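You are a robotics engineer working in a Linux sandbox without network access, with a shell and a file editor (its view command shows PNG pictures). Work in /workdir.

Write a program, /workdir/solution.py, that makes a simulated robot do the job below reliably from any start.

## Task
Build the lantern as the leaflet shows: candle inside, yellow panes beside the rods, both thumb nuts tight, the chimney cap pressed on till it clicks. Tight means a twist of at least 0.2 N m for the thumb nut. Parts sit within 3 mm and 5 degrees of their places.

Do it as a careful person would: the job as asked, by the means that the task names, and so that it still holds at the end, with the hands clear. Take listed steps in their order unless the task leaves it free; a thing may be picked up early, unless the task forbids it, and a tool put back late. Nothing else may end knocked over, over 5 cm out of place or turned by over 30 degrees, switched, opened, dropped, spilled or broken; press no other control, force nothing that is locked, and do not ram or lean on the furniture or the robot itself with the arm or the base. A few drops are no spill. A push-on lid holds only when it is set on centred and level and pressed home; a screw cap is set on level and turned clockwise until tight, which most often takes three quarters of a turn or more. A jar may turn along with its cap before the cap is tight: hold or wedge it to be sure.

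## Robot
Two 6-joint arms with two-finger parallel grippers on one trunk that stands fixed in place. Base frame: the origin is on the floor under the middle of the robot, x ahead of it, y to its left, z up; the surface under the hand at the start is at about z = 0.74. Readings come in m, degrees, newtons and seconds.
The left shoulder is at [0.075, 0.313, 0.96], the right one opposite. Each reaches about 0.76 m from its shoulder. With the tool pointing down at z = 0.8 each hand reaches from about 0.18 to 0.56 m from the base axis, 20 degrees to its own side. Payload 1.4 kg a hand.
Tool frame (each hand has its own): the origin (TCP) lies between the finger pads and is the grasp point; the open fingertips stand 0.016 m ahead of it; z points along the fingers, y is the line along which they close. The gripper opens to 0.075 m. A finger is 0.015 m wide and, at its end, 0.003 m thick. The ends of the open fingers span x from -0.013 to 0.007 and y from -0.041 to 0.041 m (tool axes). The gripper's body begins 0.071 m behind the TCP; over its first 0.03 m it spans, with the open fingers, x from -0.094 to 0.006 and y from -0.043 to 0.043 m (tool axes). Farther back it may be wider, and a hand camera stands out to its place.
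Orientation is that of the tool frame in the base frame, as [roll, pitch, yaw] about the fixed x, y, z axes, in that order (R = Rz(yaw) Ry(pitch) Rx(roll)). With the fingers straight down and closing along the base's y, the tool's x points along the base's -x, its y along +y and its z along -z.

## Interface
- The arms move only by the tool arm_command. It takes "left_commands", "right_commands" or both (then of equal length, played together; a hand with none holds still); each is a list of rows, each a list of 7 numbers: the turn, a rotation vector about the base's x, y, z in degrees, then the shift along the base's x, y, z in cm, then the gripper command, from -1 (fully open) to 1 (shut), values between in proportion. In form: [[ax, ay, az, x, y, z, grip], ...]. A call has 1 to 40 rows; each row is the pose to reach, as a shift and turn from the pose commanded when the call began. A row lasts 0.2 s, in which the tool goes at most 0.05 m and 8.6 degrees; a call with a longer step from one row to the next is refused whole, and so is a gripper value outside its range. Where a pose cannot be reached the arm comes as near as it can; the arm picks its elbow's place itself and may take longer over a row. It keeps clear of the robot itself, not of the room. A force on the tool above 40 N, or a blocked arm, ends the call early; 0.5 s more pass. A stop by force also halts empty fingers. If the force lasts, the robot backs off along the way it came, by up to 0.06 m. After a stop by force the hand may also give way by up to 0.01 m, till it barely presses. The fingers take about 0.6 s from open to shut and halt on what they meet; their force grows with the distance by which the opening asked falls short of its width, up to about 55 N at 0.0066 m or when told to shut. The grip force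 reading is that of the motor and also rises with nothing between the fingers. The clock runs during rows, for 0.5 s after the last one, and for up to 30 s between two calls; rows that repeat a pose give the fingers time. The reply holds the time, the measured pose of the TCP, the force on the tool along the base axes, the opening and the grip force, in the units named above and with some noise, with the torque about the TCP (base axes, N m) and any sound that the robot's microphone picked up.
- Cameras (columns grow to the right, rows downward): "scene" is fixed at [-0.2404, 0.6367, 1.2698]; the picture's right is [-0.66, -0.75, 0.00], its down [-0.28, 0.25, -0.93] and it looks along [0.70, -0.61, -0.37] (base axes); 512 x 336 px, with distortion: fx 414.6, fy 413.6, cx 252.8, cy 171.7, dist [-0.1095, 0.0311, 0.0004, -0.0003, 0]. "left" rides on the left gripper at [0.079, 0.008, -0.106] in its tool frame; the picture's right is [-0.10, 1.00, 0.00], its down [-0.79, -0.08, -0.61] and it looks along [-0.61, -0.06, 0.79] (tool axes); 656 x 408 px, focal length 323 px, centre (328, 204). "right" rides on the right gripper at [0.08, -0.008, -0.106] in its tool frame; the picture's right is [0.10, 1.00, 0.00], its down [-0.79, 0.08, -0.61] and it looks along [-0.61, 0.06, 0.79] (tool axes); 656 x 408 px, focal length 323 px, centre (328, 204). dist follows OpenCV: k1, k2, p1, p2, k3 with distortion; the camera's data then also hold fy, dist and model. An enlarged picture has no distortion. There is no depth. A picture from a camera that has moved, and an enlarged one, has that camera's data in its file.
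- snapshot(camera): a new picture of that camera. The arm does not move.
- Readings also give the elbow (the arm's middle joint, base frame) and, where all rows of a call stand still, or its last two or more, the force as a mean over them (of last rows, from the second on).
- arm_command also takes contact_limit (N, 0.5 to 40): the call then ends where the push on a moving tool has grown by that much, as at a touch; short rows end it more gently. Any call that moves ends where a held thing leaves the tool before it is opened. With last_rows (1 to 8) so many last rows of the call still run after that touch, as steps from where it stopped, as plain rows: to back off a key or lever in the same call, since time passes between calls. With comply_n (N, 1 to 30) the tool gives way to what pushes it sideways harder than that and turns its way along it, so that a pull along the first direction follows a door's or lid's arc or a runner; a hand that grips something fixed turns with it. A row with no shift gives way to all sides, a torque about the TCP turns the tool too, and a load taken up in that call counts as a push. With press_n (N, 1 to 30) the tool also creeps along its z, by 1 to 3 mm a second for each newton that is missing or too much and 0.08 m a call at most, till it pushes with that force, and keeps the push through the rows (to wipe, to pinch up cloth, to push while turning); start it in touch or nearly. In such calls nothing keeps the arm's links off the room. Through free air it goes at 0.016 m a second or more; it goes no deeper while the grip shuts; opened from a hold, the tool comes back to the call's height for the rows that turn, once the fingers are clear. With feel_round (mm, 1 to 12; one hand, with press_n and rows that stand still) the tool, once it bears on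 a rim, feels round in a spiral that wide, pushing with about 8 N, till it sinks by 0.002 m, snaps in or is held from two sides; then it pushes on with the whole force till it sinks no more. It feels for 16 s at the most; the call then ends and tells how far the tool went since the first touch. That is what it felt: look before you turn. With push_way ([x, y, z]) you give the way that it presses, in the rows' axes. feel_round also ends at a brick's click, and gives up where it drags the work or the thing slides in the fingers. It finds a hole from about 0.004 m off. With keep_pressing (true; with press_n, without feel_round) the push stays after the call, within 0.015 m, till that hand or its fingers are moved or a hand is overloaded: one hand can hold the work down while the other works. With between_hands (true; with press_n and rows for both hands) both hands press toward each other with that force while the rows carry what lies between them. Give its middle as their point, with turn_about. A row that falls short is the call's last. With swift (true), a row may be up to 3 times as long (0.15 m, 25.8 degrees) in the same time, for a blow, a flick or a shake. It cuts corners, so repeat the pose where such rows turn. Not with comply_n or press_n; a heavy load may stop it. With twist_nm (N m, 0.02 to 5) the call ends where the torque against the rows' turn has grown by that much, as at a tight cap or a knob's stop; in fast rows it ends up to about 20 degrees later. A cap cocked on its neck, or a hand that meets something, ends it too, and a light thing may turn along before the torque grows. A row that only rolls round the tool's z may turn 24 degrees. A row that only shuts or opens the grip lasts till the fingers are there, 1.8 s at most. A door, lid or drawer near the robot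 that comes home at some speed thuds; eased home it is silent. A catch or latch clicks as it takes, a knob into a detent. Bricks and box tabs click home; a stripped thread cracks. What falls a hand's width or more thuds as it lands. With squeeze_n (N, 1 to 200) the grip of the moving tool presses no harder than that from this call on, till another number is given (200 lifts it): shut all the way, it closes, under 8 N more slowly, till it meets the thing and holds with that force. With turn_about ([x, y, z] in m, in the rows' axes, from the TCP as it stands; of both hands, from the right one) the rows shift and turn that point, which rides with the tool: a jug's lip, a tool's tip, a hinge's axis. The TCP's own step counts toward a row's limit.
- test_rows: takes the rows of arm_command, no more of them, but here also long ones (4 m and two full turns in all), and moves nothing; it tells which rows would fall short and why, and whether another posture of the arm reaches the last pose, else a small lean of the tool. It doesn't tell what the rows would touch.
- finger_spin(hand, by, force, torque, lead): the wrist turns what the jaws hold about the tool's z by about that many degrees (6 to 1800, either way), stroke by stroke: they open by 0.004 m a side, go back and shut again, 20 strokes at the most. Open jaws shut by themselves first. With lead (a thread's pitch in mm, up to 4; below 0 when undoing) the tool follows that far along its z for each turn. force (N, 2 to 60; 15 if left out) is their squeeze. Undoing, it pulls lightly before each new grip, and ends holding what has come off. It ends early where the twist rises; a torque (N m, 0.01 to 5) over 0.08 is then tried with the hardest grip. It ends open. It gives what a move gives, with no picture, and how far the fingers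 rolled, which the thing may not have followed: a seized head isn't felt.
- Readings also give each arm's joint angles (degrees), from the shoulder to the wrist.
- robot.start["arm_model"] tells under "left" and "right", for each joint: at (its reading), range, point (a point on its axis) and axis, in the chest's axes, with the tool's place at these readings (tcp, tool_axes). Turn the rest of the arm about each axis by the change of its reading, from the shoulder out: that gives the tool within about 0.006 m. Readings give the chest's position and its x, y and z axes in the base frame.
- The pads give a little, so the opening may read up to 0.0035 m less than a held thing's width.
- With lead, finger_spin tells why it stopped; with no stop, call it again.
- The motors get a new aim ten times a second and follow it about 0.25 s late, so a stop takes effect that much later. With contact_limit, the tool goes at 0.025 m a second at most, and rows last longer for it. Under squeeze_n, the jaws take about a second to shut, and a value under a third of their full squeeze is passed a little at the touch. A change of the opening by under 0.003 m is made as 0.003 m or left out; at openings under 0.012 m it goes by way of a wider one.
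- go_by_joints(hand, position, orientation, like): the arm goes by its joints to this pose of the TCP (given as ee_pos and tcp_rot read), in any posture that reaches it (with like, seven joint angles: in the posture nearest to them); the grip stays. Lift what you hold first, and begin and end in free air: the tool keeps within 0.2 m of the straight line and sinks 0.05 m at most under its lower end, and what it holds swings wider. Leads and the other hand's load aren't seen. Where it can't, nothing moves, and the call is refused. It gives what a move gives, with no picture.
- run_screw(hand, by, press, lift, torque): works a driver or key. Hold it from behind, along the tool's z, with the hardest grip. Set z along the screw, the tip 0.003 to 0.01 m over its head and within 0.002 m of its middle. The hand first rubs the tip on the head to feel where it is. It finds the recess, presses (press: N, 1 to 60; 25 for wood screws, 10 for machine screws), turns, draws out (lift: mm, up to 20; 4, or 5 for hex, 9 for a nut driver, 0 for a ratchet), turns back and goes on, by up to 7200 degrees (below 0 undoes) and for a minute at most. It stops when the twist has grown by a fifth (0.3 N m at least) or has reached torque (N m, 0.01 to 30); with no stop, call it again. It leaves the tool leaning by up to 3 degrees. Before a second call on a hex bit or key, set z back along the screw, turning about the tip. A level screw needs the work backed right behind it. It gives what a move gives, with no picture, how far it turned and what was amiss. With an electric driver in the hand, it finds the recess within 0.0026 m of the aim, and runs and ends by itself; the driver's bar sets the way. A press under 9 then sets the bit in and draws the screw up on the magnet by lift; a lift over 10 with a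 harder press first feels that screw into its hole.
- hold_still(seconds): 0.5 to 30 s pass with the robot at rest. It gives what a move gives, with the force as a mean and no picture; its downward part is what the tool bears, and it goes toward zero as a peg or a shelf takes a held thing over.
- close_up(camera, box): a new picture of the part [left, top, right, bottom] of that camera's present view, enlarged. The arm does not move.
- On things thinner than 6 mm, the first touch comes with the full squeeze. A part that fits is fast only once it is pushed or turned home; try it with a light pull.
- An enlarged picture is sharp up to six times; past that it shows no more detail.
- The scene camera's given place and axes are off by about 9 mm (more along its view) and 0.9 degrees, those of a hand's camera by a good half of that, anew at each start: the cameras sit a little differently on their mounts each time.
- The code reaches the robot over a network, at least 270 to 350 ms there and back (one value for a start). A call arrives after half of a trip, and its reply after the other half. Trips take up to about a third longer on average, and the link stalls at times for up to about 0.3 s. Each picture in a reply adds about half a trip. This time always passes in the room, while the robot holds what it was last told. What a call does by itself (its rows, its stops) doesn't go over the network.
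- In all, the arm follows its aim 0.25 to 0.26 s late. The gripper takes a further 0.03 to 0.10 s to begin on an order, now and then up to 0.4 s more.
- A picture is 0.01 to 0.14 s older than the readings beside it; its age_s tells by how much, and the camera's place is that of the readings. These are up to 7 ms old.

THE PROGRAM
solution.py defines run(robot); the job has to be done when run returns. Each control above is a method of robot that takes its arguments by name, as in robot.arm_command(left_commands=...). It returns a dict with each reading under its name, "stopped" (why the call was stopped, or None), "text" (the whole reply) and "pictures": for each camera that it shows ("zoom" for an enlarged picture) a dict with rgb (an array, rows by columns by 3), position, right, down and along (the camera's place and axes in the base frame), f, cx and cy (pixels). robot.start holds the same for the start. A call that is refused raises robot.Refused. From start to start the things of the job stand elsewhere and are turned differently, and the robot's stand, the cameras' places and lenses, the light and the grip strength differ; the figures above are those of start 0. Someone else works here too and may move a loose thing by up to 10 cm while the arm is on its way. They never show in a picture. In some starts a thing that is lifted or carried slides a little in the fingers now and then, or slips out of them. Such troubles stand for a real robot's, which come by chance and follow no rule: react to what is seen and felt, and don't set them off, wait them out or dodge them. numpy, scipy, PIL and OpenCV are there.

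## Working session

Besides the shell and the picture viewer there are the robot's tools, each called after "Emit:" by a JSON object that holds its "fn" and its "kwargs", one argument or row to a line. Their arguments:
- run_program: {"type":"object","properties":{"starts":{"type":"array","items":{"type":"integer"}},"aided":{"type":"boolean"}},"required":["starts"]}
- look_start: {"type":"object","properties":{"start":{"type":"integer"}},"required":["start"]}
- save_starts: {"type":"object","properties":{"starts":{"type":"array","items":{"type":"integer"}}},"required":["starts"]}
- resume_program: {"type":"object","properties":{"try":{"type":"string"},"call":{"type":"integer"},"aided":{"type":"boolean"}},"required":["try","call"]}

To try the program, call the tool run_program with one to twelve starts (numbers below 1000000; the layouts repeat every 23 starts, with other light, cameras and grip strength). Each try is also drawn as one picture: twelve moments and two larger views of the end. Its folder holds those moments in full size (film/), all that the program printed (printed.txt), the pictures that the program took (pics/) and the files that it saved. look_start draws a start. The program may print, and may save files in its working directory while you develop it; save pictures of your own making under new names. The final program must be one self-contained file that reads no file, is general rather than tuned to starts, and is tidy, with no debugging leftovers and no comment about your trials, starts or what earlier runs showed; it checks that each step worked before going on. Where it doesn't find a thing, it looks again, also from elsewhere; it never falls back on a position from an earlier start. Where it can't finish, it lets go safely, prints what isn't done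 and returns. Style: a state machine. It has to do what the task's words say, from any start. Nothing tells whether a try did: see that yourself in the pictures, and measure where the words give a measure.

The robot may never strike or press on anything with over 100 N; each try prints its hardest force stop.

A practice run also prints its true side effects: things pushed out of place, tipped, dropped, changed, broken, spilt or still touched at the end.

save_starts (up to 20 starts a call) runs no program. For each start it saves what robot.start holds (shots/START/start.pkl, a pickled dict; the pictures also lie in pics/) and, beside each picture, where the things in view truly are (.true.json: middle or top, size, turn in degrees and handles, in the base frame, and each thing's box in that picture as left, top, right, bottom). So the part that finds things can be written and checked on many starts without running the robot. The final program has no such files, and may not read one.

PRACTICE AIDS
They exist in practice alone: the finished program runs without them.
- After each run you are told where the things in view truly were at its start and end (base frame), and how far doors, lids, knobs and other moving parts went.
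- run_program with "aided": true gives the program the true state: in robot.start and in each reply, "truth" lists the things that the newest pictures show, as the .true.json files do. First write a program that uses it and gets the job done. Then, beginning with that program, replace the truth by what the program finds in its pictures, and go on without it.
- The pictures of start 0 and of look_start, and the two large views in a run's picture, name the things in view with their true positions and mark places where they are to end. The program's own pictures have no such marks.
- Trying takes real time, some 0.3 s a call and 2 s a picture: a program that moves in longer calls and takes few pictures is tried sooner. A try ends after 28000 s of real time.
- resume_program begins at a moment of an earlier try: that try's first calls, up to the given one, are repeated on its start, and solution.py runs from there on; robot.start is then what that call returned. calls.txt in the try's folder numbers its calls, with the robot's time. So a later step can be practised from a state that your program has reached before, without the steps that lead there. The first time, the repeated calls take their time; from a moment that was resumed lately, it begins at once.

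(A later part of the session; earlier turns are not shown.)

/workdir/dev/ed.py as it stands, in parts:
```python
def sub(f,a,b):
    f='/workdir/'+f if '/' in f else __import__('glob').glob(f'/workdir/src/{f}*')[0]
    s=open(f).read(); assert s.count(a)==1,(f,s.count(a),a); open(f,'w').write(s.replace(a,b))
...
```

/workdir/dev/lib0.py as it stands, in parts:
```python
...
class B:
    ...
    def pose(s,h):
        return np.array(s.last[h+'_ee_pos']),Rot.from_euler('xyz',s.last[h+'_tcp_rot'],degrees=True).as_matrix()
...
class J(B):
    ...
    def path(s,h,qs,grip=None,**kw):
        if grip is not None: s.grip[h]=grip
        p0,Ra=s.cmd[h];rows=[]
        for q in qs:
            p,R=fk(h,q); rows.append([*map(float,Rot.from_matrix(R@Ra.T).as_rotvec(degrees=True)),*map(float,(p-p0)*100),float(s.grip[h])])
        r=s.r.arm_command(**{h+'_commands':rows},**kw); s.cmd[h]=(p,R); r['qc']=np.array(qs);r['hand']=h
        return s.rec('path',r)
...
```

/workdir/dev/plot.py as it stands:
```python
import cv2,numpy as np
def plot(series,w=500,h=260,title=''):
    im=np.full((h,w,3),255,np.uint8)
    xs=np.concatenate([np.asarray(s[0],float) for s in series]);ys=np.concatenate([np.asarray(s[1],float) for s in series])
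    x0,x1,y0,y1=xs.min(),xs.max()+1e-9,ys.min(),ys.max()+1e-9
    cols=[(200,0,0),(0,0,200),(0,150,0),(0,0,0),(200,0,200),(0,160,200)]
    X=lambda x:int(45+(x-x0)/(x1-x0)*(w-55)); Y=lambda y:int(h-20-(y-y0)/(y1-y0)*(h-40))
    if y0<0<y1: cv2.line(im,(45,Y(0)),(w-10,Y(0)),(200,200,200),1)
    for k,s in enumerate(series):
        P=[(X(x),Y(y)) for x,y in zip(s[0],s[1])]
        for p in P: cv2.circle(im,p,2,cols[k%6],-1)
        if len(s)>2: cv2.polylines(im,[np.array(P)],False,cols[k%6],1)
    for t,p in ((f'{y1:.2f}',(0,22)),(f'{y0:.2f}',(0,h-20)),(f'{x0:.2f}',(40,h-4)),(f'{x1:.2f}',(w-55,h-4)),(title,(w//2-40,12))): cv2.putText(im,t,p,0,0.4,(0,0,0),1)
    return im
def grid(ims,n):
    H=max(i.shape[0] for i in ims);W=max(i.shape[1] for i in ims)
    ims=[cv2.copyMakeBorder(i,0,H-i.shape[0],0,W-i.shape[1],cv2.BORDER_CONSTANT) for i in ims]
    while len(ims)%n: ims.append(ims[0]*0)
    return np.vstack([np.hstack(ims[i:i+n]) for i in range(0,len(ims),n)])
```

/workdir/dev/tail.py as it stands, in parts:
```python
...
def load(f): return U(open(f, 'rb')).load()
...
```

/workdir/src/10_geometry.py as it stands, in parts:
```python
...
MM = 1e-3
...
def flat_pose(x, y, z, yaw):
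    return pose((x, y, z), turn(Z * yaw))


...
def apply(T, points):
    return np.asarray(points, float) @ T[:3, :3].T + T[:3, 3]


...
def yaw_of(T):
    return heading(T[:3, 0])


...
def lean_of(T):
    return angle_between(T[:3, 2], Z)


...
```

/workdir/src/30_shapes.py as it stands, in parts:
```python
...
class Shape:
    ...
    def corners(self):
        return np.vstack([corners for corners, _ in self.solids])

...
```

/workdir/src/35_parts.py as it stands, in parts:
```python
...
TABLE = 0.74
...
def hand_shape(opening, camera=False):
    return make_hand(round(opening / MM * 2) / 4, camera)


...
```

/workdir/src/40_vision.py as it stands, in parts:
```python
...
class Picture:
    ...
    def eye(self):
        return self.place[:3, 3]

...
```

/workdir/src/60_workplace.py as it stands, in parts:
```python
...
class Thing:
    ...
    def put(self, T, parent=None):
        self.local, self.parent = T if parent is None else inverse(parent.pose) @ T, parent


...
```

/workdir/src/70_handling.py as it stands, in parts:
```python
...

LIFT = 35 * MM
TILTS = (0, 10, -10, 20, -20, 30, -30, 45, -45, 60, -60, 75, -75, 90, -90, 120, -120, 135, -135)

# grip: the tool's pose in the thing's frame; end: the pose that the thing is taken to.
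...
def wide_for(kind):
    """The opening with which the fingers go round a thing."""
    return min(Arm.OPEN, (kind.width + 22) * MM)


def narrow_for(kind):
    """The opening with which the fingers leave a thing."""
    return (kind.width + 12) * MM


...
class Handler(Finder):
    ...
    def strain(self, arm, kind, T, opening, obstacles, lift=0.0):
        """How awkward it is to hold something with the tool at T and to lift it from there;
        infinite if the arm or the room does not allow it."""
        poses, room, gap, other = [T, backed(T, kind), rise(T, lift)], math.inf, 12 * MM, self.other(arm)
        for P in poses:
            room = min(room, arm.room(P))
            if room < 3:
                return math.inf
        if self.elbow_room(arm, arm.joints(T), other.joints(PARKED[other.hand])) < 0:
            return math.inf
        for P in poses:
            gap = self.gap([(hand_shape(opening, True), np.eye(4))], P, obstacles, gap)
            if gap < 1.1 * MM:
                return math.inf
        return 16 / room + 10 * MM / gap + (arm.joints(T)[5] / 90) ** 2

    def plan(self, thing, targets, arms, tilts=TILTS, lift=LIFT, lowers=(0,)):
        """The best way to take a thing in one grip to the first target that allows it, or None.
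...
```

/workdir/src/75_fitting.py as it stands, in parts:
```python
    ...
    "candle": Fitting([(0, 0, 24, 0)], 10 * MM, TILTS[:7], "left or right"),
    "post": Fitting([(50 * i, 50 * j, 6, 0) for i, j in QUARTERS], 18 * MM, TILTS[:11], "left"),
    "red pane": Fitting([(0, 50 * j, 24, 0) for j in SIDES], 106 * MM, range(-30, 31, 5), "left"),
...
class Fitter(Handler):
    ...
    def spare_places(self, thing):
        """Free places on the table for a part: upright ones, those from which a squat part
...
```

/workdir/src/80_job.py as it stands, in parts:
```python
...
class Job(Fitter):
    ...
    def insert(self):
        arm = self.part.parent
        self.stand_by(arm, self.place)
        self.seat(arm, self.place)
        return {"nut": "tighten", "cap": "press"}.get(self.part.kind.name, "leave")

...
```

```bash
cd /workdir; cat src/00_head.py src/30_shapes.py src/35_parts.py src/55_arm.py; cat dev/base.py; cat dev/build.py
```

```text
"""Builds the glass lantern of the leaflet."""

import itertools
import math
from collections import namedtuple
from contextlib import suppress
from functools import cached_property, lru_cache

import cv2
import numpy as np
from numpy.lib.stride_tricks import sliding_window_view
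from scipy.sparse.csgraph import dijkstra
from scipy.spatial import ConvexHull
from scipy.spatial.distance import cdist
from scipy.spatial.transform import Rotation

cv2.setNumThreads(1)
# ---------------------------------------------------------------- edge models


class Shape:
    """A rigid part as a set of edges, and of convex solids that hide edges and can be hit.
    Of a smooth one only the outline shows reliably."""

    def __init__(self, smooth=False):
        self.lines, self.circles, self.cones, self.solids = [], [], [], []
        self.smooth = smooth

    def path(self, corners):
        self.lines += list(zip(corners, corners[1:]))
        return self

    def loop(self, corners):
        return self.path([*corners, corners[0]])

    def circle(self, radius, z, centre=(0, 0)):
        self.circles.append((vec(*centre, z), radius))
        return self

    def solid(self, corners):
        planes = np.unique(ConvexHull(corners).equations.round(6), axis=0)
        self.solids.append((np.asarray(corners, float), planes))
        return self

    def stack(self, levels, centre=(0, 0)):
        """A square-cut solid through levels of (half x, half y, z)."""
        rings = np.array([rectangle(a, b, z, centre) for a, b, z in levels])
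        self.loop(rings[0]).loop(rings[-1])
        for k in range(4):
            self.path(rings[:, k])
        return self.solid(np.vstack(rings))

    def lathe(self, levels, centre=(0, 0), rims=(0, -1)):
        """A round solid through levels of (radius, z)."""
        for k in rims:
            self.circle(*levels[k], centre)
        for (r0, z0), (r1, z1) in zip(levels, levels[1:]):
            self.cones.append((vec(*centre, z0), r0, vec(*centre, z1), r1))
        spokes = np.array([toward(a) for a in range(0, 360, 10 if self.smooth else 20)])
        return self.solid(np.vstack([vec(*centre, z) + r * spokes for r, z in levels]))

    def scaled(self, factor):
        other = Shape(self.smooth)
        other.lines = [(np.multiply(a, factor), np.multiply(b, factor)) for a, b in self.lines]
        other.circles = [(c * factor, r * factor) for c, r in self.circles]
        other.cones = [tuple(v * factor for v in cone) for cone in self.cones]
        other.solids = [(c * factor, p * (1, 1, 1, factor)) for c, p in self.solids]
        return other

    def add(self, other, T):
        """Take in another shape, which stands upright at the pose T."""
        self.lines += list(apply(T, np.reshape(other.lines, (-1, 2, 3))))
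        self.circles += [(apply(T, c), r) for c, r in other.circles]
        self.cones += [(apply(T, a), r0, apply(T, b), r1) for a, r0, b, r1 in other.cones]
        self.solids += [(apply(T, c), p @ inverse(T)) for c, p in other.solids]
        return self

    @cached_property
    def corners(self):
        return np.vstack([corners for corners, _ in self.solids])

    @cached_property
    def middle(self):
        return (self.corners.min(0) + self.corners.max(0)) / 2

    @cached_property
    def extent(self):
        return self.corners.max(0) - self.middle

    @cached_property
    def radius(self):
        return np.linalg.norm(self.corners - self.middle, axis=1).max()

    @cached_property
    def skin(self):
        """Points spread over the solids' surfaces."""
        lines = [corners[[face[k - 1], face[k]]] for corners, _ in self.solids
                 for face in ConvexHull(corners).simplices for k in range(3)]
        points = np.vstack([self.corners, spread_along(lines, 8 * MM)[0]])
        return points[np.unique((points / (3 * MM)).round(), axis=0, return_index=True)[1]]

    def samples(self, eye, spacing):
        """Points on the edges as seen from the eye, and the edges' directions there."""
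        points, ways = ([part] for part in spread_along(self.lines + self._outlines(eye), spacing))
        for centre, radius in self.circles:
            a = np.linspace(0, 2 * np.pi, max(10, int(2 * np.pi * radius / spacing)), False)
            points.append(centre + radius * np.column_stack([np.cos(a), np.sin(a), 0 * a]))
            ways.append(np.column_stack([-np.sin(a), np.cos(a), 0 * a]))
        return np.vstack(points), np.vstack(ways)

    def _outlines(self, eye):
        lines = []
        for a, r0, b, r1 in self.cones:
            v = eye - a
            grazing = (r0 + (r1 - r0) * v[2] / (b[2] - a[2])) / max(math.hypot(*v[:2]), 1e-9)
            if abs(grazing) < 1:
                for side in (-1, 1):
                    spoke = toward(heading(v) + side * math.degrees(math.acos(grazing)))
                    lines.append((a + r0 * spoke, b + r1 * spoke))
        return lines

    def hides(self, eye, points, margin):
        """Which points lie behind the solids, these being grown by the margin."""
        hidden = np.zeros(len(points), bool)
        rays = points - eye
        miss = np.linalg.norm(np.cross(unit(rays), self.middle - eye), axis=1)
        near = miss < self.radius + 2 * abs(margin)
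        if near.any():
            for _, planes in self.solids:
                start = planes[:, :3] @ eye + planes[:, 3] - margin
                rate = planes[:, :3] @ rays[near].T
                at = -start[:, None] / np.where(np.abs(rate) < 1e-12, 1e-12, rate)
                enter = np.where(rate < 0, at, 0).max(0)
                leave = np.where(rate >= 0, at, 1).min(0)
                hidden[near] |= enter < np.minimum(leave, 1)
        return hidden

    def distance(self, points):
        """About how far each point lies outside the solids."""
        return np.min([(planes[:, :3] @ points.T + planes[:, 3:]).max(0)
                       for _, planes in self.solids], axis=0)


def spread_along(lines, spacing):
    """Evenly spaced points on straight lines, and the lines' directions there."""
    lines = np.array(lines, float).reshape(-1, 2, 3)
    spans = lines[:, 1] - lines[:, 0]
    counts = (np.linalg.norm(spans, axis=1) / spacing).astype(int) + 1
    line = np.repeat(np.arange(len(lines)), counts)
    share = (np.arange(len(line)) - (np.cumsum(counts) - counts)[line] + 0.5) / counts[line]
    return lines[line, 0] + share[:, None] * spans[line], unit(spans)[line]


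def gap_between(a, A, b, B, limit):
    """The gap between shape a at pose A and shape b at pose B, as far as it is under the limit."""
    gap = limit
    if length(apply(A, a.middle) - apply(B, b.middle)) < a.radius + b.radius + limit:
        for one, other, T in ((a, b, inverse(B) @ A), (b, a, inverse(A) @ B)):
            points = apply(T, one.skin)
            points = points[(np.abs(points - other.middle) < other.extent + limit).all(1)]
            if len(points):
                gap = min(gap, other.distance(points).min())
    return gap


def rectangle(a, b, z, centre=(0, 0)):
    return vec(*centre, z) + np.array([(a, b, 0), (-a, b, 0), (-a, -b, 0), (a, -b, 0)])
# ---------------------------------------------------------------- the parts
# Each part's frame has its origin in the middle of its underside, with z up.
# The shapes are drawn in millimetres.

TABLE = 0.74
SIDES = (-1, 1)
QUARTERS = list(itertools.product(SIDES, SIDES))
RACK_ROW = (-69, -23, 23, 69)


def make_base():
    shape = Shape().stack([(94, 67, 0), (94, 67, 5)]).stack([(92, 65, 5), (92, 65, 24)])
    for i, j in QUARTERS:
        shape.loop(rectangle(7.4, 7.4, 24, (50 * i, 50 * j)))
    for i in SIDES:
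        shape.lathe([(6.5, 24), (6.5, 130)], (80.1 * i, 0))
        shape.lathe([(3, 130), (3, 146)], (80.1 * i, 0), rims=(-1,))
    return shape.lathe([(23, 24), (23, 34)]).circle(19.5, 34).scaled(MM)


def make_post():
    def bar(half, taper, centre):
        tip = half - taper
        shape.stack([(tip, tip, 0), (half, half, 5), (half, half, 119), (tip, tip, 124)], centre)
    shape = Shape()
    bar(3, 0.95, (0, 0))
    for i, j in QUARTERS:
        bar(2.57, 1.08, (4.43 * i, 4.43 * j))
    return shape.scaled(MM)


def make_pane():
    shape = Shape()
    half = (45, 0), (46.5, 2), (46.5, 103), (45, 105)
    rim = [*half, *((-x, z) for x, z in half[::-1])]
    for side in SIDES:
        shape.loop([vec(x, 1.5 * side, z) for x, z in rim])
    return shape.solid([a for a, _ in shape.lines]).scaled(MM)


def make_roof():
    shape = Shape().stack([(94, 67, 0), (94, 67, 4)]).stack([(48, 56.1, 4), (17, 17, 28.1)])
    shape.lathe([(15, 28.1), (15, 53.8)])
    shape.lathe([(11.5, 53.8), (11.5, 59.5), (10.3, 62.6)], rims=(0, 2))
    return shape.circle(4, 4, (80, 0)).circle(4, 4, (-80, 0)).scaled(MM)


def make_rack():
    shape = Shape().stack([(95, 95, 0), (95, 95, 10)])
    shape.stack([(88, 15.8, 10), (88, 15.8, 34)], (0, -66))
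    for x in RACK_ROW:
        shape.loop(rectangle(8, 8, 34, (x, -66)))
        shape.stack([(7.5, 45, 10), (7.5, 45, 30)], (x, 40))
    return shape.scaled(MM)


@lru_cache(maxsize=None)
def make_hand(half, camera=False):
    """The gripper in its tool frame, for half its opening; its edges are those its camera sees."""
    shape = Shape()
    for side in SIDES:
        tip, knuckle, root, outer, heel = (
            [vec(x, side * (y + half), z) for x, y, z in corners] for corners in (
                [(-7.7, -0.2, 14.8), (6, 0, 16), (6, 2.8, 16), (-7.7, 2.7, 14.8)],
                [(6.1, 0.3, -11.4), (6.2, 7.6, -11.4), (-28.5, 1, -11.4), (-28.5, 6, -11.4)],
                [(8.2, 20, -63.1), (8.2, 4, -63.1), (-66, 2, -55), (-70, 22, -63)],
                [(6.2, 25.2, -53.2)],
                [(-44.7, 1.3, -30.6)]))
        shape.path(heel + tip[:3] + knuckle[1:2] + outer).path(root[:2])
        shape.solid(tip + knuckle).solid(knuckle + outer + root)
    shape.solid(np.vstack([rectangle(51, max(43, half + 25), z, (-44, 0)) for z in (-65, -101)]))
    shape.solid(np.vstack([rectangle(34, 34, z, (-44, 0)) for z in (-101, -250)]))
    if camera:
        lens = pose((80, 0, -106), turn(-Y * 37.5))
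        shape.solid(apply(lens, np.vstack([rectangle(22, 30, z) for z in (3, -28)])))
        shape.solid(np.vstack([rectangle(50, 12, z, (40, 0)) for z in (-122, -140)]))
    return shape.scaled(MM)


def hand_shape(opening, camera=False):
    return make_hand(round(opening / MM * 2) / 4, camera)


BASE, POST, PANE, ROOF, RACK = make_base(), make_post(), make_pane(), make_roof(), make_rack()
CANDLE = Shape().lathe([(17.5, 0), (19, 1.6), (19, 58.5), (18.4, 59.8)]).scaled(MM)
NUT = Shape().lathe([(12.8, 5), (12.8, 15.1)]).lathe([(7, 0), (7, 5)], rims=(0,))
NUT = NUT.circle(3.3, 15.1).scaled(MM)
CAP = Shape(smooth=True).lathe([(17, 0), (17, 13.8), (12.2, 20.6), (1, 24)], rims=(0, 1, 2)).scaled(MM)
FASTENERS, THREAD, PITCH = (NUT, CAP), 6.3 * MM, 1 * MM
BOARD = Shape().stack([(110, 110, 0), (110, 110, 10)]).scaled(MM)
TRUNK = Shape().stack([(60, 120, 885), (60, 120, 1300)]).scaled(MM)
PLATFORM = Shape().stack([(150, 500, 740), (150, 500, 885)]).scaled(MM)

# How a thing looks and how it is held. spin: the turn that leaves it as it was, 0 if it is round;
# leans: the angles at which it may come to rest; weight and squeeze in newtons; hold: the point by
# which it is gripped; sides: the turn between the ways to grip it there; width: its thickness
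# there; depth: how far along the fingers that point comes to lie (these in millimetres).
Kind = namedtuple("Kind", "name shape colours spin leans weight squeeze hold sides width depth")
KINDS = {row[0]: Kind(*row) for row in (
    ("base", BASE, ("green",), 180, (0,), 13, 200, (80.1, 0, 84), 15, 13, -3),
    ("rack", RACK, ("wood", "brass", "red"), 360, (0,), 5, 200, (-70, -66, 25), 180, 32, 7),
    ("board", BOARD, ("wood",), 90, (0,), 0, None, None, None, None, None),
    ("candle", CANDLE, ("white", "grey"), 0, (0, 70, 90), 0.6, 25, (0, 0, 40), 15, 38, 6),
    ("post", POST, ("brass",), 90, (0, 90), 1.4, 200, (0, 0, 110), 90, 14, 5),
    ("red pane", PANE, ("red",), 180, (0,), 0.7, 25, (0, 0, 88), 180, 3, 5),
    ("yellow pane", PANE, ("brass",), 180, (0,), 0.7, 25, (0, 0, 88), 180, 3, 5),
    ("roof", ROOF, ("green",), 180, (0,), 1.7, 200, (0, 0, 41), 10, 30, 8),
    ("nut", NUT, ("brass",), 0, (0, 22, 52, 90, 180), 0.4, 30, (0, 0, 10), 15, 25, 10),
    ("cap", CAP, ("brass",), 0, (0, 20, 35, 90, 180), 0.5, 30, (0, 0, 8), 15, 34, 11))}
# ---------------------------------------------------------------- the arms


class Trouble(Exception):
    """A step went wrong in a way that another attempt may put right."""


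Lens = namedtuple("Lens", "size f centre")


def read_tool(reply, hand):
    R = Rotation.from_euler("xyz", reply[f"{hand}_tcp_rot"], degrees=True).as_matrix()
    return pose(reply[f"{hand}_ee_pos"], R)


def read_camera(data):
    axes = np.column_stack([data["right"], data["down"], data["along"]])
    return pose(data["position"], Rotation.from_matrix(axes).as_matrix())


class Arm:
    """One arm. Its joints are springs with friction: forces are made by aiming past the wanted
    angles, and a fading shake frees the joints where the tool has to stand exactly."""

    SHAKE = vec(1, 1, -1, 1, 1, 1)
    FADE = (1, -0.85, 0.7, -0.6, 0.5, -0.4, 0.3, -0.2, 0.1, 0)
    FRICTION = vec(0.15, 0.6, 0.2, 0.2, 0.1, 0.1)
    GENTLY = 0.5
    OPEN = 75 * MM

    def __init__(self, robot, hand, calibration):
        self.robot, self.hand, self.calibration = robot, hand, calibration
        self.held, self.busy_with, self.grip = None, None, -1.0
        data = robot.start["pictures"][hand]
        self.lens = Lens(vec(*np.shape(data["rgb"])[1::-1]), data["f"], vec(data["cx"], data["cy"]))
        self.read(robot.start)
        self.take_stock()

    def read(self, reply):
        self.q = backward(self.hand, read_tool(reply, self.hand))
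        self.opening, self.moment = reply[f"{self.hand}_opening"], reply[f"{self.hand}_moment"]

    def take_stock(self):
        """Go on from the measured pose."""
        self.goal, self.commanded = self.q, forward(self.hand, self.q)

    @property
    def pose(self):
        return self.calibration.tool(self.hand, self.q)

    @property
    def aimed(self):
        """The pose that the tool was last sent to."""
        return self.calibration.tool(self.hand, self.goal)

    @property
    def camera(self):
        return self.calibration.camera(self.hand, self.q)

    @property
    def shape(self):
        return hand_shape(self.opening, True)

    def joints(self, T):
        return self.calibration.joints(self.hand, T)

    def room(self, T):
        return joint_room(self.joints(T))

    def aim(self, q, push=(0, 0, 0), at=(0, 0, 0)):
        """The pose to command so that at the angles q the tool bears its load and pushes."""
        torques = joint_torques(self.hand, q, push, at)
        if self.held:
            centre = apply(self.held.local, self.held.shape.middle)
            torques += joint_torques(self.hand, q, Z * self.held.kind.weight, centre)
        return forward(self.hand, np.clip(q + torques / JOINT_SPRING, JOINT_LOW, JOINT_HIGH))

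    def row(self, aim, start):
        rotation = turn_of(aim[:3, :3] @ start[:3, :3].T)
        return [float(v) for v in (*rotation, *100 * (origin(aim) - origin(start)), self.grip)]

    def play(self, joints, push=(0, 0, 0), at=(0, 0, 0), **options):
        self.goal = joints[-1]
        return send({self: [self.aim(q, push, at) for q in joints]}, **options)

    def line(self, T, stride, start=None):
        """Joint angles along a straight line, a stride apart."""
        start = self.aimed if start is None else start
        step = step_between(start, T)
        count = int(max(length(step[:3]), length(step[3:]) * 4 * MM) / stride) + 1
        return [self.joints(between(start, T, (k + 1) / count)) for k in range(count)]

    def move(self, T, stride=15 * MM, **options):
        """Go straight to a pose, leading each joint by what its friction would hold it back."""
        joints = self.line(T, stride)
        lead = self.FRICTION * np.clip((joints[-1] - self.q) / 0.5, -1, 1)
        self.play([q + lead for q in joints], **options)
        self.goal = joints[-1]

    def settle(self, lead_in, size=1.0, **options):
        """Go along the joint angles and come to rest exactly on the last; for free air only."""
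        q = lead_in[-1]
        self.play([*lead_in, *(q + size * f * self.SHAKE for f in self.FADE)], **options)
        miss = self.q - q
        trust = np.clip(np.abs(miss).max() / 0.3 - 0.3, 0.2, 1)
        self.commanded = forward(self.hand, backward(self.hand, self.commanded) + trust * miss)
        return length(origin(self.pose) - origin(self.aimed))

    def twist(self, joints, **options):
        """Turn what is gripped along the joint angles, bearing lightly on it; gives the torque felt."""
        self.play(joints, -2 * Z, **options)
        return self.moment[2]

    def grips(self, kind):
        """Whether the fingers are shut on something as thick as this kind of thing."""
        return self.grip > 0.99 and max(kind.width - 4, kind.width / 2) < self.opening / MM < kind.width + 3

    def grip_for(self, opening):
        return float(np.clip(1 - 2 * opening / self.OPEN, -1, 1))

    def set_fingers(self, opening, **options):
        self.grip = self.grip_for(opening)
        self.play([self.goal], **options)

    def shut(self, squeeze):
        self.set_fingers(0, squeeze_n=squeeze)
        self.play([self.goal] * 2)


def send(moves, **options):
    """Command each arm's list of poses, all arms together; gives the last reply."""
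    arms, longest = list(moves), vec(0.045, 7.5) * (3 if options.get("swift") else 1)
    stages = [[arm.commanded for arm in arms]]
    for aims in zip(*moves.values()):
        pairs = list(zip(stages[-1], aims))
        steps = np.array([step_between(*pair) for pair in pairs]).reshape(-1, 2, 3)
        count = int((np.linalg.norm(steps, axis=2) / longest).max()) + 1
        stages += [[between(*pair, (k + 1) / count) for pair in pairs] for k in range(count)]
    while len(stages) > 1:
        rows = np.array([[arm.row(aim, arm.commanded) for arm, aim in zip(arms, aims)]
                         for aims in stages[1:41]])
        count = int((np.linalg.norm(rows[:, :, :3], axis=2).max(1) < 175).cumprod().sum())
        commands = {f"{arm.hand}_commands": rows[:count, k].tolist() for k, arm in enumerate(arms)}
        reply, stages = arms[0].robot.arm_command(**commands, **options), stages[count:]
        stopped = reply["stopped"] or next((key for key in reply if "out of reach" in key), None)
        for arm, aim in zip(arms, stages[0]):
            arm.commanded = aim
            arm.read(reply)
            if stopped:
                arm.take_stock()
        if stopped:
            raise Trouble(stopped)
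    return reply
import glob,pickle,json,sys,os,time
for _f in sorted(glob.glob('/workdir/src/*.py')): exec(compile(open(_f).read(),_f,'exec'))
sys.path.insert(0,'/workdir/dev')
from plot import plot,grid
np.set_printoptions(precision=4,suppress=True,linewidth=200)
def campose(p): return pose(p['position'],Rotation.from_matrix(np.c_[p['right'],p['down'],p['along']]).as_matrix())
def loadpic(run,k):
    f=glob.glob(f'/workdir/runs/{run}/pics/{k:03d}_*.png')[0]
    d=json.load(open(f[:-4]+'.json')); d['rgb']=cv2.imread(f)[:,:,::-1].copy(); return d
def pic(run,k,slack=.002):
    d=loadpic(run,k); return Picture(d,campose(d),slack)
def draw(pic,items,sc=1,flip=True,txt='',sp=5):
    im=cv2.resize(pic.rgb[:,:,::-1],None,fx=sc,fy=sc,interpolation=cv2.INTER_CUBIC if sc>=1 else cv2.INTER_AREA)
    cols=[(0,0,255),(255,0,255),(255,128,0),(255,255,255),(0,255,255)]
    for i,it in enumerate(items):
        shape,T=it[:2]; P,W=facing_edges(pic,shape,T,sp/min(sc,1))
        U=pic.pixels(apply(T,P))
        for u in U[pic.shows(U)]: 
            v=(u+0.5)*sc-0.5
            cv2.circle(im,(int(round(v[0]*16)),int(round(v[1]*16))),10,cols[i%5],-1,cv2.LINE_AA,4)
    if flip: im=im[::-1,::-1].copy()
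    cv2.putText(im,txt,(3,14),0,0.5,(0,255,255),1)
    return im
def show(ims,n,f='a'): cv2.imwrite(f'/workdir/tmp/{f}.png',grid(ims,n))
def bundle(make,params,views,fixed=(),reaches=(10,6,4,3,2),prior=None,psd=1.0):
    """views: list of [[(picture,key,offset)],T,blockers]; make(key,**params) (mm); fits parameters and poses"""
    names=[k for k in params if k not in fixed]; p0=dict(params)
    for reach in reaches:
        cache={}
        def shp(key,k=None,e=0):
            if (key,k,e) not in cache: cache[key,k,e]=make(key,**({**params,k:params[k]+e} if k else params))
            return cache[key,k,e]
        data=[]
        for vi,(pics,T,others) in enumerate(views):
            for pic,key in pics:
                sh=shp(key); eye=apply(inverse(T),pic.eye); sp=6*length(sh.middle-eye)/pic.f
                P,W=sh.samples(eye,sp); px,n=edge_pixels(pic,T,P,W)
                keep=pic.shows(px)&~sh.hides(eye,2*P-eye if sh.smooth else P,-0.12e-3)&(np.abs((W*unit(P-eye)).sum(1))<.985)
                for o in others:
                    bk=inverse(o.pose); keep&=~o.shape.hides(apply(bk,pic.eye),apply(bk@T,P),o.margin)
                if not keep.any(): continue
                px,n=px[keep],n[keep]; off,_=pic.edges_near(px,n,reach)
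                off=np.take_along_axis(off,np.abs(off).argmin(1)[:,None],1)[:,0]
                m=EdgeMatch.__new__(EdgeMatch); m.picture,m.points,m.normals=pic,P[keep],n
                Jp=m.rates(T); Js=[]
                for k in names:
                    for e in (1e-4,-1e-4):
                        P2,_=shp(key,k,e).samples(eye,sp)
                        if len(P2)==len(P): break
                    Js.append(((pic.pixels(apply(T,P2[keep]))-px)*n).sum(1)/e if len(P2)==len(P) else 0*off)
                ok=np.abs(off)<1e3; data.append((vi,np.c_[Jp,np.array(Js).T][ok],off[ok]))
        nv=6*len(views); x=np.zeros(nv+len(names))
        for it in range(8):
            H=np.diag(np.r_[np.tile(1/np.square(prior[1]) if prior else [1e4]*3+[0.1]*3,len(views)),[1/psd**2]*len(names)]); b=np.zeros(len(x))
            if prior: b[:nv]=np.diag(H)[:nv]*np.concatenate([step_between(v[1],t) for v,t in zip(views,prior[0])])
            R=[]
            for vi,J,r in data:
                ix=np.r_[6*vi:6*vi+6,nv:len(x)]; e=r-J@x[ix]; R.append(e)
                w=1/(1+(e/max(0.6,reach*0.25))**2)**2; H[np.ix_(ix,ix)]+=J.T@(J*w[:,None]); b[ix]+=J.T@(w*r)
            x=np.linalg.solve(H,b)
        for vi,v in enumerate(views): v[1]=nudged(v[1],x[6*vi:6*vi+6])
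        for k,d in zip(names,x[nv:]): params[k]+=d
    sd=np.sqrt(np.diag(np.linalg.inv(H)))[nv:]
    print('median resid %.2f'%np.median(np.abs(np.concatenate(R))),' '.join(f'{k}={params[k]:.2f}({s:.2f})' for k,s in zip(names,sd)))
    return params
exec(compile(open('/workdir/dev/tail.py').read().replace("json.load(open('/workdir/dev/config.json'))","{}"),'tail','exec'))
def rundir(r):
    g=sorted(glob.glob(f'/workdir/runs/{r}*')); return g[-1]
"""build.py [final] [key=value ...]: writes /workdir/solution.py"""
import glob,sys,json,re
src=''
for f in sorted(glob.glob('/workdir/src/*.py')): src+=('\n\n' if src else '')+open(f).read().rstrip('\n')+'\n'
args=dict(a.split('=',1) if '=' in a else (a,1) for a in sys.argv[1:])
if 'final' in args:
    src=''.join(l for l in src.splitlines(True) if '#DBG' not in l)
else:
    src+=open('/workdir/dev/tail.py').read().replace("json.load(open('/workdir/dev/config.json'))",repr(args))
    src+='\n'+open('/workdir/dev/'+args.get('main','main')+'.py').read()
compile(src,'solution.py','exec'); open('/workdir/solution.py','w').write(src); print(len(src.splitlines()),'lines')
```

```bash
cd /workdir; cp -r src old/src_046 2>/dev/null; cp solution.py old/solution_046.py; cat dev/tail.py; cat dev/main.py; cat dev/ed.py; ls runs | tr '\n' ' '; nproc; free -g; df -h /workdir
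```

```text
# ---------------------------------------------------------------- development only
import pickle, os, json, time, sys, io
np.set_printoptions(precision=4, suppress=True, linewidth=200)
CONFIG = json.load(open('/workdir/dev/config.json'))
DEV = {'t0': time.time()}

class Wrap:
    def __init__(s, r):
        s.r, s.start, s.calls, s.Refused, s.truth, s.last = r, r.start, 0, r.Refused, r.start.get('truth'), r.start
        s.t = r.start.get('t', 0)
    def __getattr__(s, name):
        if name.startswith('__'): raise AttributeError(name)
        def call(**kw):
            s.calls += 1
            rep = getattr(s.r, name)(**kw)
            if 't' in rep: s.t = rep['t']; s.last = rep
            if rep.get('truth'): s.truth = rep['truth']
            with open('replies.txt', 'a') as f:
                f.write(f"#{s.calls} {name} " + str({k: (len(v) if k.endswith('commands') else v) for k, v in kw.items()}) + ' ' + ' | '.join(
                    l for l in rep['text'].split('\n') if not any(w in l for w in ('elbow', 'chest', 'allow a turn'))) [:900] + '\n')
            return rep
        return call

class Quiet(tuple):
    def __str__(s): return ""

def fmt(v):
    if isinstance(v, np.ndarray) and v.shape == (4, 4): return f"[{(origin(v)*1e3).round(1)} yaw {yaw_of(v):.1f} lean {lean_of(v):.1f}]"
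    if isinstance(v, np.ndarray) and v.shape == (6,): return str((v * [1e3, 1e3, 1e3, 1, 1, 1]).round(2))
    if isinstance(v, float): return f"{v:.4g}"
    return str(v)

def say(*a):
    r = DEV['robot']
    with open('trace.txt', 'a') as f: f.write(f"{r.calls} t{r.t:.0f}" + (f"/{time.time() - DEV['t0']:.0f}/{time.process_time():.0f} " if a[0] == '=====' else ' ') + ' '.join(fmt(v) for v in a) + '\n')

class P(pickle.Pickler):
    def persistent_id(s, o):
        if isinstance(o, Wrap): return 'robot'
        if isinstance(o, Kind): return 'kind:' + o.name
        if isinstance(o, (Shape, type)) or (callable(o) and getattr(o, '__module__', None) == __name__ and not hasattr(o, '__self__')):
            for k, v in globals().items():
                if v is o: return 'g:' + k
        return None
class U(pickle.Unpickler):
    def persistent_load(s, k):
        return DEV.get('robot') if k == 'robot' else KINDS[k[5:]] if k.startswith('kind:') else globals()[k[2:]]
def dump(o, f):
    with open(f, 'wb') as h: P(h).dump(o)
def load(f): return U(open(f, 'rb')).load()
Picture.__getstate__ = lambda s: dict(data=dict(rgb=cv2.imencode('.png', s.rgb)[1], f=s.f, cx=s.centre[0] + .5, cy=s.centre[1] + .5), place=s.place, slack=s.slack,
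                                      blockers=s.blockers, clear=cv2.imencode('.png', s.clear)[1], tag=getattr(s, 'tag', None))
def _set(s, d):
    d['data']['rgb'] = cv2.imdecode(d['data']['rgb'], 1); s.__init__(d['data'], d['place'], d['slack'])
    s.blockers, s.clear, s.tag = d['blockers'], cv2.imdecode(d['clear'], 0), d['tag']
Picture.__setstate__ = _set
Shape.__getstate__ = lambda s: {k: getattr(s, k) for k in ('lines', 'circles', 'cones', 'solids', 'smooth')}
Shape.smooth = False

def note(label, pictures, shape, fit, *more):
    if 'robot' not in DEV: return
    n = DEV['robot'].calls
    say(label, *((f"share {fit.share:.2f} n {fit.count}", fit.pose) if fit else ('none',)), *more)
    os.makedirs('dbg', exist_ok=True)
    dump((label, pictures, shape, fit, more, DEV['robot'].truth), f"dbg/{n:03d}_{label.replace(' ', '_')}.pkl")

def checkpoint(job, name):
    os.makedirs('ck', exist_ok=True)
    dump(job, f"ck/{DEV['robot'].calls}.pkl"); say('=====', name)

def truth(name): return [t for t in DEV['robot'].truth or [] if name in t['name']]
def against_truth(w, thing, T):
    """the fitted pose's centre relative to the base, less the true one (base axes, mm)"""
    b = truth('lantern base'); nm = {'post': 'grooved post', 'red pane': 'red glass', 'yellow pane': 'yellow glass', 'candle': 'candle', 'roof': 'lantern roof', 'nut': 'thumb nut', 'cap': 'chimney cap'}[thing.kind.name]
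    ts = truth(nm)
    if not b or not ts: return ''
    rel = apply(T, thing.shape.middle) - w.base.centre
    t = min(ts, key=lambda t: length(np.subtract(t['centre'], b[0]['centre']) - rel))
    return f"vs truth {((rel - np.subtract(t['centre'], b[0]['centre'])) * 1e3).round(1)} tilt {t.get('tilt')}"

def checkpoint(job, state):
    os.makedirs('ck', exist_ok=True); job.state = state
    dump(job, f"ck/{DEV['robot'].calls}.pkl"); say('=====', state, job.part.kind.name if job.part and state in ('fetch', 'regrip') else '')
    if 'lookouts' in CONFIG and state == 'choose':
        say('things', *(f"{t.kind.name} {fmt(t.pose)}" for t in job.things if t.parent is None))
        for k, (arm, picture) in enumerate(job.lookouts(job.right)): dump((picture, DEV['robot'].truth), f'dbg/lookout{k}.pkl')
        return True
    return CONFIG.get('until') in (state, f'{state}:{job.part and job.part.kind.name}') or job.setbacks > int(CONFIG.get('setbacks', 99)) or os.path.exists('/workdir/STOP')

def run(robot):
    robot = DEV['robot'] = Wrap(robot)
    for k in CONFIG.get('skip', '').split(','): FITTINGS.pop(k.replace('_', ' '), None)
    try:
        if 'ck' in CONFIG:
            job = load('/workdir/runs/' + CONFIG['ck'] + '.pkl'); robot.calls = int(CONFIG['ck'].split('/')[-1])
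            if 'do' in CONFIG: exec(open(f"/workdir/dev/{CONFIG['do']}.py").read(), globals(), globals().update(job=job, robot=robot) or globals())
            state = CONFIG.get('state', job.state)
        else:
            job, state = Job(robot), 'survey'
        job.work(state)
        if 'after' in CONFIG: exec(open(f"/workdir/dev/{CONFIG['after']}.py").read(), globals().update(job=job, robot=robot) or globals())
        say('END')
    except Exception:
        import traceback; say(traceback.format_exc())
    print(' ' * 2500)

if 'drop' in CONFIG:
    DROPS = [int(v) for v in CONFIG['drop'].split(',')]
    _stand_by = Job.stand_by
    def stand_by(self, arm, place):
        n = sum(t.fitted for t in self.things)
        if n not in DROPS: return _stand_by(self, arm, place)
        DROPS.remove(n); r = DEV['robot']; thing = arm.held
        rng = np.random.default_rng(int(abs(r.start['left_ee_pos'][0]) * 1e4) + n + int(CONFIG.get('seed', 0)))
        T = self.holding(arm, place, FITTINGS[thing.kind.name].entry + 14 * MM)
        self.travel(self.other(arm), self.watching(arm, place, T))
        path = self.route(arm, T)
        if path is None: self.park(self.other(arm)); path = self.route(arm, T)
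        k = int(rng.integers(0, 6)); real = r.r
        class Opener:
            def arm_command(s, **kw):
                rows = kw[arm.hand + '_commands'][:k + 2]
                for row in rows[k:]: row[6] = arm.grip_for((thing.kind.width + 16) * MM)
                return real.arm_command(**{arm.hand + '_commands': rows})
        r.r = Opener()
        with suppress(Trouble): arm.play(path)
        r.r = real; arm.take_stock(); arm.grip = arm.grip_for((thing.kind.width + 16) * MM)
        r.hold_still(seconds=1)
        for cam in ('scene', 'right', 'left'):
            r.snapshot(camera=cam)
            say('dropped', k, cam, arm.pose, [(t['centre'], t.get('yaw'), t.get('tilt')) for t in truth(thing.kind.name.split()[-1]) if t.get('tilt', 0) > 2 or t['centre'][2] > 0.817 and 'stand' not in t['name']])
        if 'pretend' in CONFIG:
            arm.held = arm.busy_with = None; arm.move(rise(arm.pose, 0.03))
            spot = origin(thing.pose); spot[2] = 0.77; spot[:2] = (spot[:2] + (self.rack.pose @ thing.slot)[:2, 3]) / 2
            self.things.remove(thing)
            dump((self.two_views(arm, spot, 0.12, []), r.truth, thing.kind), f'dbg/drop{n}.pkl')
            say('landed', k, [(t['name'][:3], t['centre'], t.get('yaw'), t.get('tilt'), t.get('foot_top_z')) for t in truth('glass') if t.get('tilt', 0) > 3 or abs(t['centre'][2] - 0.802) > 0.002], self.rack.pose)
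            self.things.append(thing); thing.parent, thing.local, thing.fitted = self.base, place, True
            self.part = None
            if not DROPS: self.setbacks = 1000
        raise Trouble('dropped on purpose')
    Job.stand_by = stand_by
def sub(f,a,b):
    f='/workdir/'+f if '/' in f else __import__('glob').glob(f'/workdir/src/{f}*')[0]
    s=open(f).read(); assert s.count(a)==1,(f,s.count(a),a); open(f,'w').write(s.replace(a,b))
def cut(f,a,b,new):
    """replace from a up to (not including) b; b None = end"""
    f=__import__('glob').glob(f'/workdir/src/{f}*')[0]
    s=open(f).read(); assert s.count(a)==1,(f,s.count(a),a); i=s.index(a); j=len(s) if b is None else s.index(b,i+1)
    open(f,'w').write(s[:i]+new+s[j:])
003_start11 004_start0 005_start0 005_start5 006_start0 007_start1 008_start1 009_start1 009_start12 009_start2 010_start0 010_start5 011_start3 011_start7 012_start12 012_start21 013_start0 014_start12 014_start13 014_start15 014_start21 014_start5 014_start7 015_start0 015_start12 015_start21 015_start7 016_start0 017_start0 018_start0 019_start0 020_start0 021_start0 022_start0 023_start0 023_start2 024_start0 024_start2 025_start0 025_start2 026_start0 026_start2 027_start0 027_start2 028_start1 028_start13 029_start24 029_start7 030_start12 030_start3 031_start115 031_start116 031_start117 031_start118 031_start119 031_start120 031_start121 031_start122 031_start123 031_start124 031_start125 031_start126 032_start120 032_start127 032_start128 032_start129 032_start130 032_start131 032_start132 032_start133 032_start134 032_start135 032_start136 032_start137 033_start120 033_start122 033_start130 033_start136 034_start141 034_start151 034_start155 034_start159 035_start138 035_start146 036_start138 036_start146 037_start161 037_start164 037_start169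 037_start182 038_start185 038_start186 038_start188 038_start190 039_start193 039_start194 039_start195 039_start198 039_start200 040_start202 040_start203 040_start204 040_start206 041_start202 041_start203 041_start204 041_start206 042_start198 042_start202 042_start203 042_start206 043_start198 043_start202 043_start203 043_start206 044_start206 045_start206 046_start214 046_start221 046_start225 046_start226 046_start227 046_start229 2
               total        used        free      shared  buff/cache   available
Mem:               3           0           3           0           0           3
Swap:              0           0           0
Filesystem      Size  Used Avail Use% Mounted on
/dev/vda        252G  6.2G   75G   8% /
```

```bash
cd /workdir; for r in runs/046_*; do echo == $r; grep -a TROUBLE $r/trace.txt | cut -c1-200; done; ls runs/046_start214/ck | tr '\n' ' '; grep -a -n "state" runs/046_start214/trace.txt | head -40
```

```text
== runs/046_start214
89 t207 TROUBLE regrip the fingers met something on their way to the candle
151 t364 TROUBLE regrip the fingers met something on their way to the candle
193 t466 TROUBLE regrip the fingers met something on their way to the candle
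235 t568 TROUBLE regrip the fingers met something on their way to the candle
== runs/046_start221
86 t201 TROUBLE fetch the candle is not where it was
276 t626 TROUBLE insert the red pane does not go home
== runs/046_start225
578 t1318 TROUBLE press stopped in row 2 (right hand): the force on the tool passed its limit at 42 N (the readings are from after the stop); the commanded pose is now the measured one
== runs/046_start226
== runs/046_start227
== runs/046_start229
465 t1058 TROUBLE fetch stopped in row 6 (right hand): the held thing left the tool; the commanded pose is now the measured one
0.pkl 148.pkl 151.pkl 154.pkl 190.pkl 193.pkl 196.pkl 23.pkl 232.pkl 235.pkl 238.pkl 274.pkl 285.pkl 291.pkl 300.pkl 305.pkl 311.pkl 321.pkl 326.pkl 332.pkl 351.pkl 356.pkl 362.pkl 373.pkl 378.pkl 392.pkl 398.pkl 411.pkl 416.pkl 423.pkl 432.pkl 437.pkl 444.pkl 455.pkl 46.pkl 460.pkl 467.pkl 478.pkl 483.pkl 489.pkl 498.pkl 503.pkl 519.pkl 525.pkl 549.pkl 554.pkl 560.pkl 583.pkl 59.pkl 671.pkl 679.pkl 684.pkl 690.pkl 703.pkl 796.pkl 804.pkl 808.pkl 815.pkl 829.pkl 848.pkl 85.pkl 855.pkl 860.pkl 89.pkl 92.pkl 
```

```bash
cd /workdir; cat > dev/chain.py <<'EOF'
"""offline: for each layout, whether awkward loose parts have a plan (direct or by way of a spare place)"""
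from base import *
import re
def tilt_of(T): return math.degrees(math.acos(np.clip(-T[2,2],-1,1)))
def lowest(T,op):
    c=hand_shape(op,True).corners; return (apply(T,c)[c[:,2]<-0.04][:,2].min()-TABLE)*1e3
runs=sys.argv[1:] or [d for d in sorted(glob.glob('/workdir/runs/03[12]_start*'))]
for d in runs:
    d=d if '/' in d else '/workdir/runs/'+d
    cks=sorted(glob.glob(d+'/ck/*.pkl'),key=lambda f:int(os.path.basename(f)[:-4]))
    job=None
    for f in cks:
        j=load(f)
        if j.state=='choose': job=j;break
    if job is None: print(d,'no choose'); continue
    out=[]
    for t in list(job.things):
        if t.kind.name in('candle','nut','cap') and lean_of(t.pose)>5:
            T0=t.pose; s=f'{t.kind.name} lean {lean_of(T0):.0f}:'
            for step in range(3):
                p=job.plan(t,job.spare_places(t),job.arms)
                if not p: s+=' NONE'; break
                a=t.pose@p.grip; b=p.end@p.grip
                s+=f' [{p.arm.hand[0]} {tilt_of(a):.0f}({lowest(a,wide_for(t.kind)):.0f})->{tilt_of(b):.0f}({lowest(b,narrow_for(t.kind)):.0f}) lean {lean_of(p.end):.0f}]'
                T=p.end; t.put(T if lean_of(T)>45 else flat_pose(*T[:2,3],TABLE,yaw_of(T)))
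                if lean_of(t.pose)<5: break
            t.put(T0); out.append(s)
    if out: print(os.path.basename(d),int(d.split('start')[1])%23,*out,sep='\n   ' if len(out)>9 else ' | ',flush=True)
EOF
cd dev; time python3 chain.py
```

```text
031_start115 | 0 | cap lean 22: [r 32(31)->10(62) lean 0]
031_start116 | 1 | cap lean 25: [r 15(69)->10(62) lean 0]
/workdir/runs/031_start120 no choose
031_start122 | 7 | cap lean 33: [r 33(23)->0(72) lean 0] | candle lean 90: [r 15(65)->15(67) lean 90] [r 45(2)->45(40) lean 0]
032_start127 | 12 | nut lean 90: [r 30(52)->32(25) lean 28] | candle lean 90: [r 0(78)->0(78) lean 90] [r 45(2)->45(40) lean 0]
032_start128 | 13 | nut lean 20: [r 20(71)->0(73) lean 0]
/workdir/runs/032_start130 no choose
032_start131 | 16 | cap lean 23: [r 33(27)->10(62) lean 0]
032_start134 | 19 | cap lean 27: [r 27(39)->0(72) lean 0]
032_start136 | 21 | nut lean 52: [r 42(23)->10(63) lean 0] | cap lean 19: [r 9(74)->10(62) lean 0] | candle lean 63: [r 30(50)->45(40) lean 0]
real	0m16.910s
user	0m16.782s
sys	0m0.120s
```

```bash
cd /workdir; python3 - <<'EOF'
import sys; sys.path.insert(0,'/workdir/dev')
from ed import *
sub('70','45, -45, 60, -60','45, -45, 52, -52, 60, -60')
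sub('75','TILTS[:11]','TILTS[:13]')
sub('70','''        for P in poses:
            gap = self.gap([(hand_shape(opening, True), np.eye(4))], P, obstacles, gap)
            if gap < 1.1 * MM:
''','''        hand = hand_shape(opening, True)
        play = BODY_PLAY * np.maximum(-hand.corners[:, 2], 0)
        gap = min(gap, (apply(T, hand.corners)[:, 2] - play).min() - TABLE)
        for P in poses:
            gap = self.gap([(hand, np.eye(4))], P, obstacles, gap)
            if gap < 1.1 * MM:
''')
sub('70','''LIFT = 35 * MM
''','''LIFT = 35 * MM
BODY_PLAY = 0.08  # room kept between the hand and the table, for each metre behind the grasp point
''')
EOF
cd dev; time python3 chain.py
```

```text
031_start115 | 0 | cap lean 22: [r 32(31)->10(62) lean 0]
031_start116 | 1 | cap lean 25: [r 15(69)->10(62) lean 0]
/workdir/runs/031_start120 no choose
031_start122 | 7 | cap lean 33: [r 33(23)->0(72) lean 0] | candle lean 90: [r 15(65)->15(67) lean 90] [r 38(16)->52(24) lean 0]
032_start127 | 12 | nut lean 90: [r 38(33)->24(42) lean 28] | candle lean 90: [r 0(78)->0(78) lean 90] [r 38(16)->52(24) lean 0]
032_start128 | 13 | nut lean 20: [r 20(71)->0(73) lean 0]
/workdir/runs/032_start130 no choose
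032_start131 | 16 | cap lean 23: [r 33(27)->10(62) lean 0]
032_start134 | 19 | cap lean 27: [r 27(39)->0(72) lean 0]
032_start136 | 21 | nut lean 52: [r 42(23)->10(63) lean 0] | cap lean 19: [r 9(74)->10(62) lean 0] | candle lean 63: [r 30(50)->45(40) lean 0]
real	0m16.958s
user	0m17.104s
sys	0m0.040s
```

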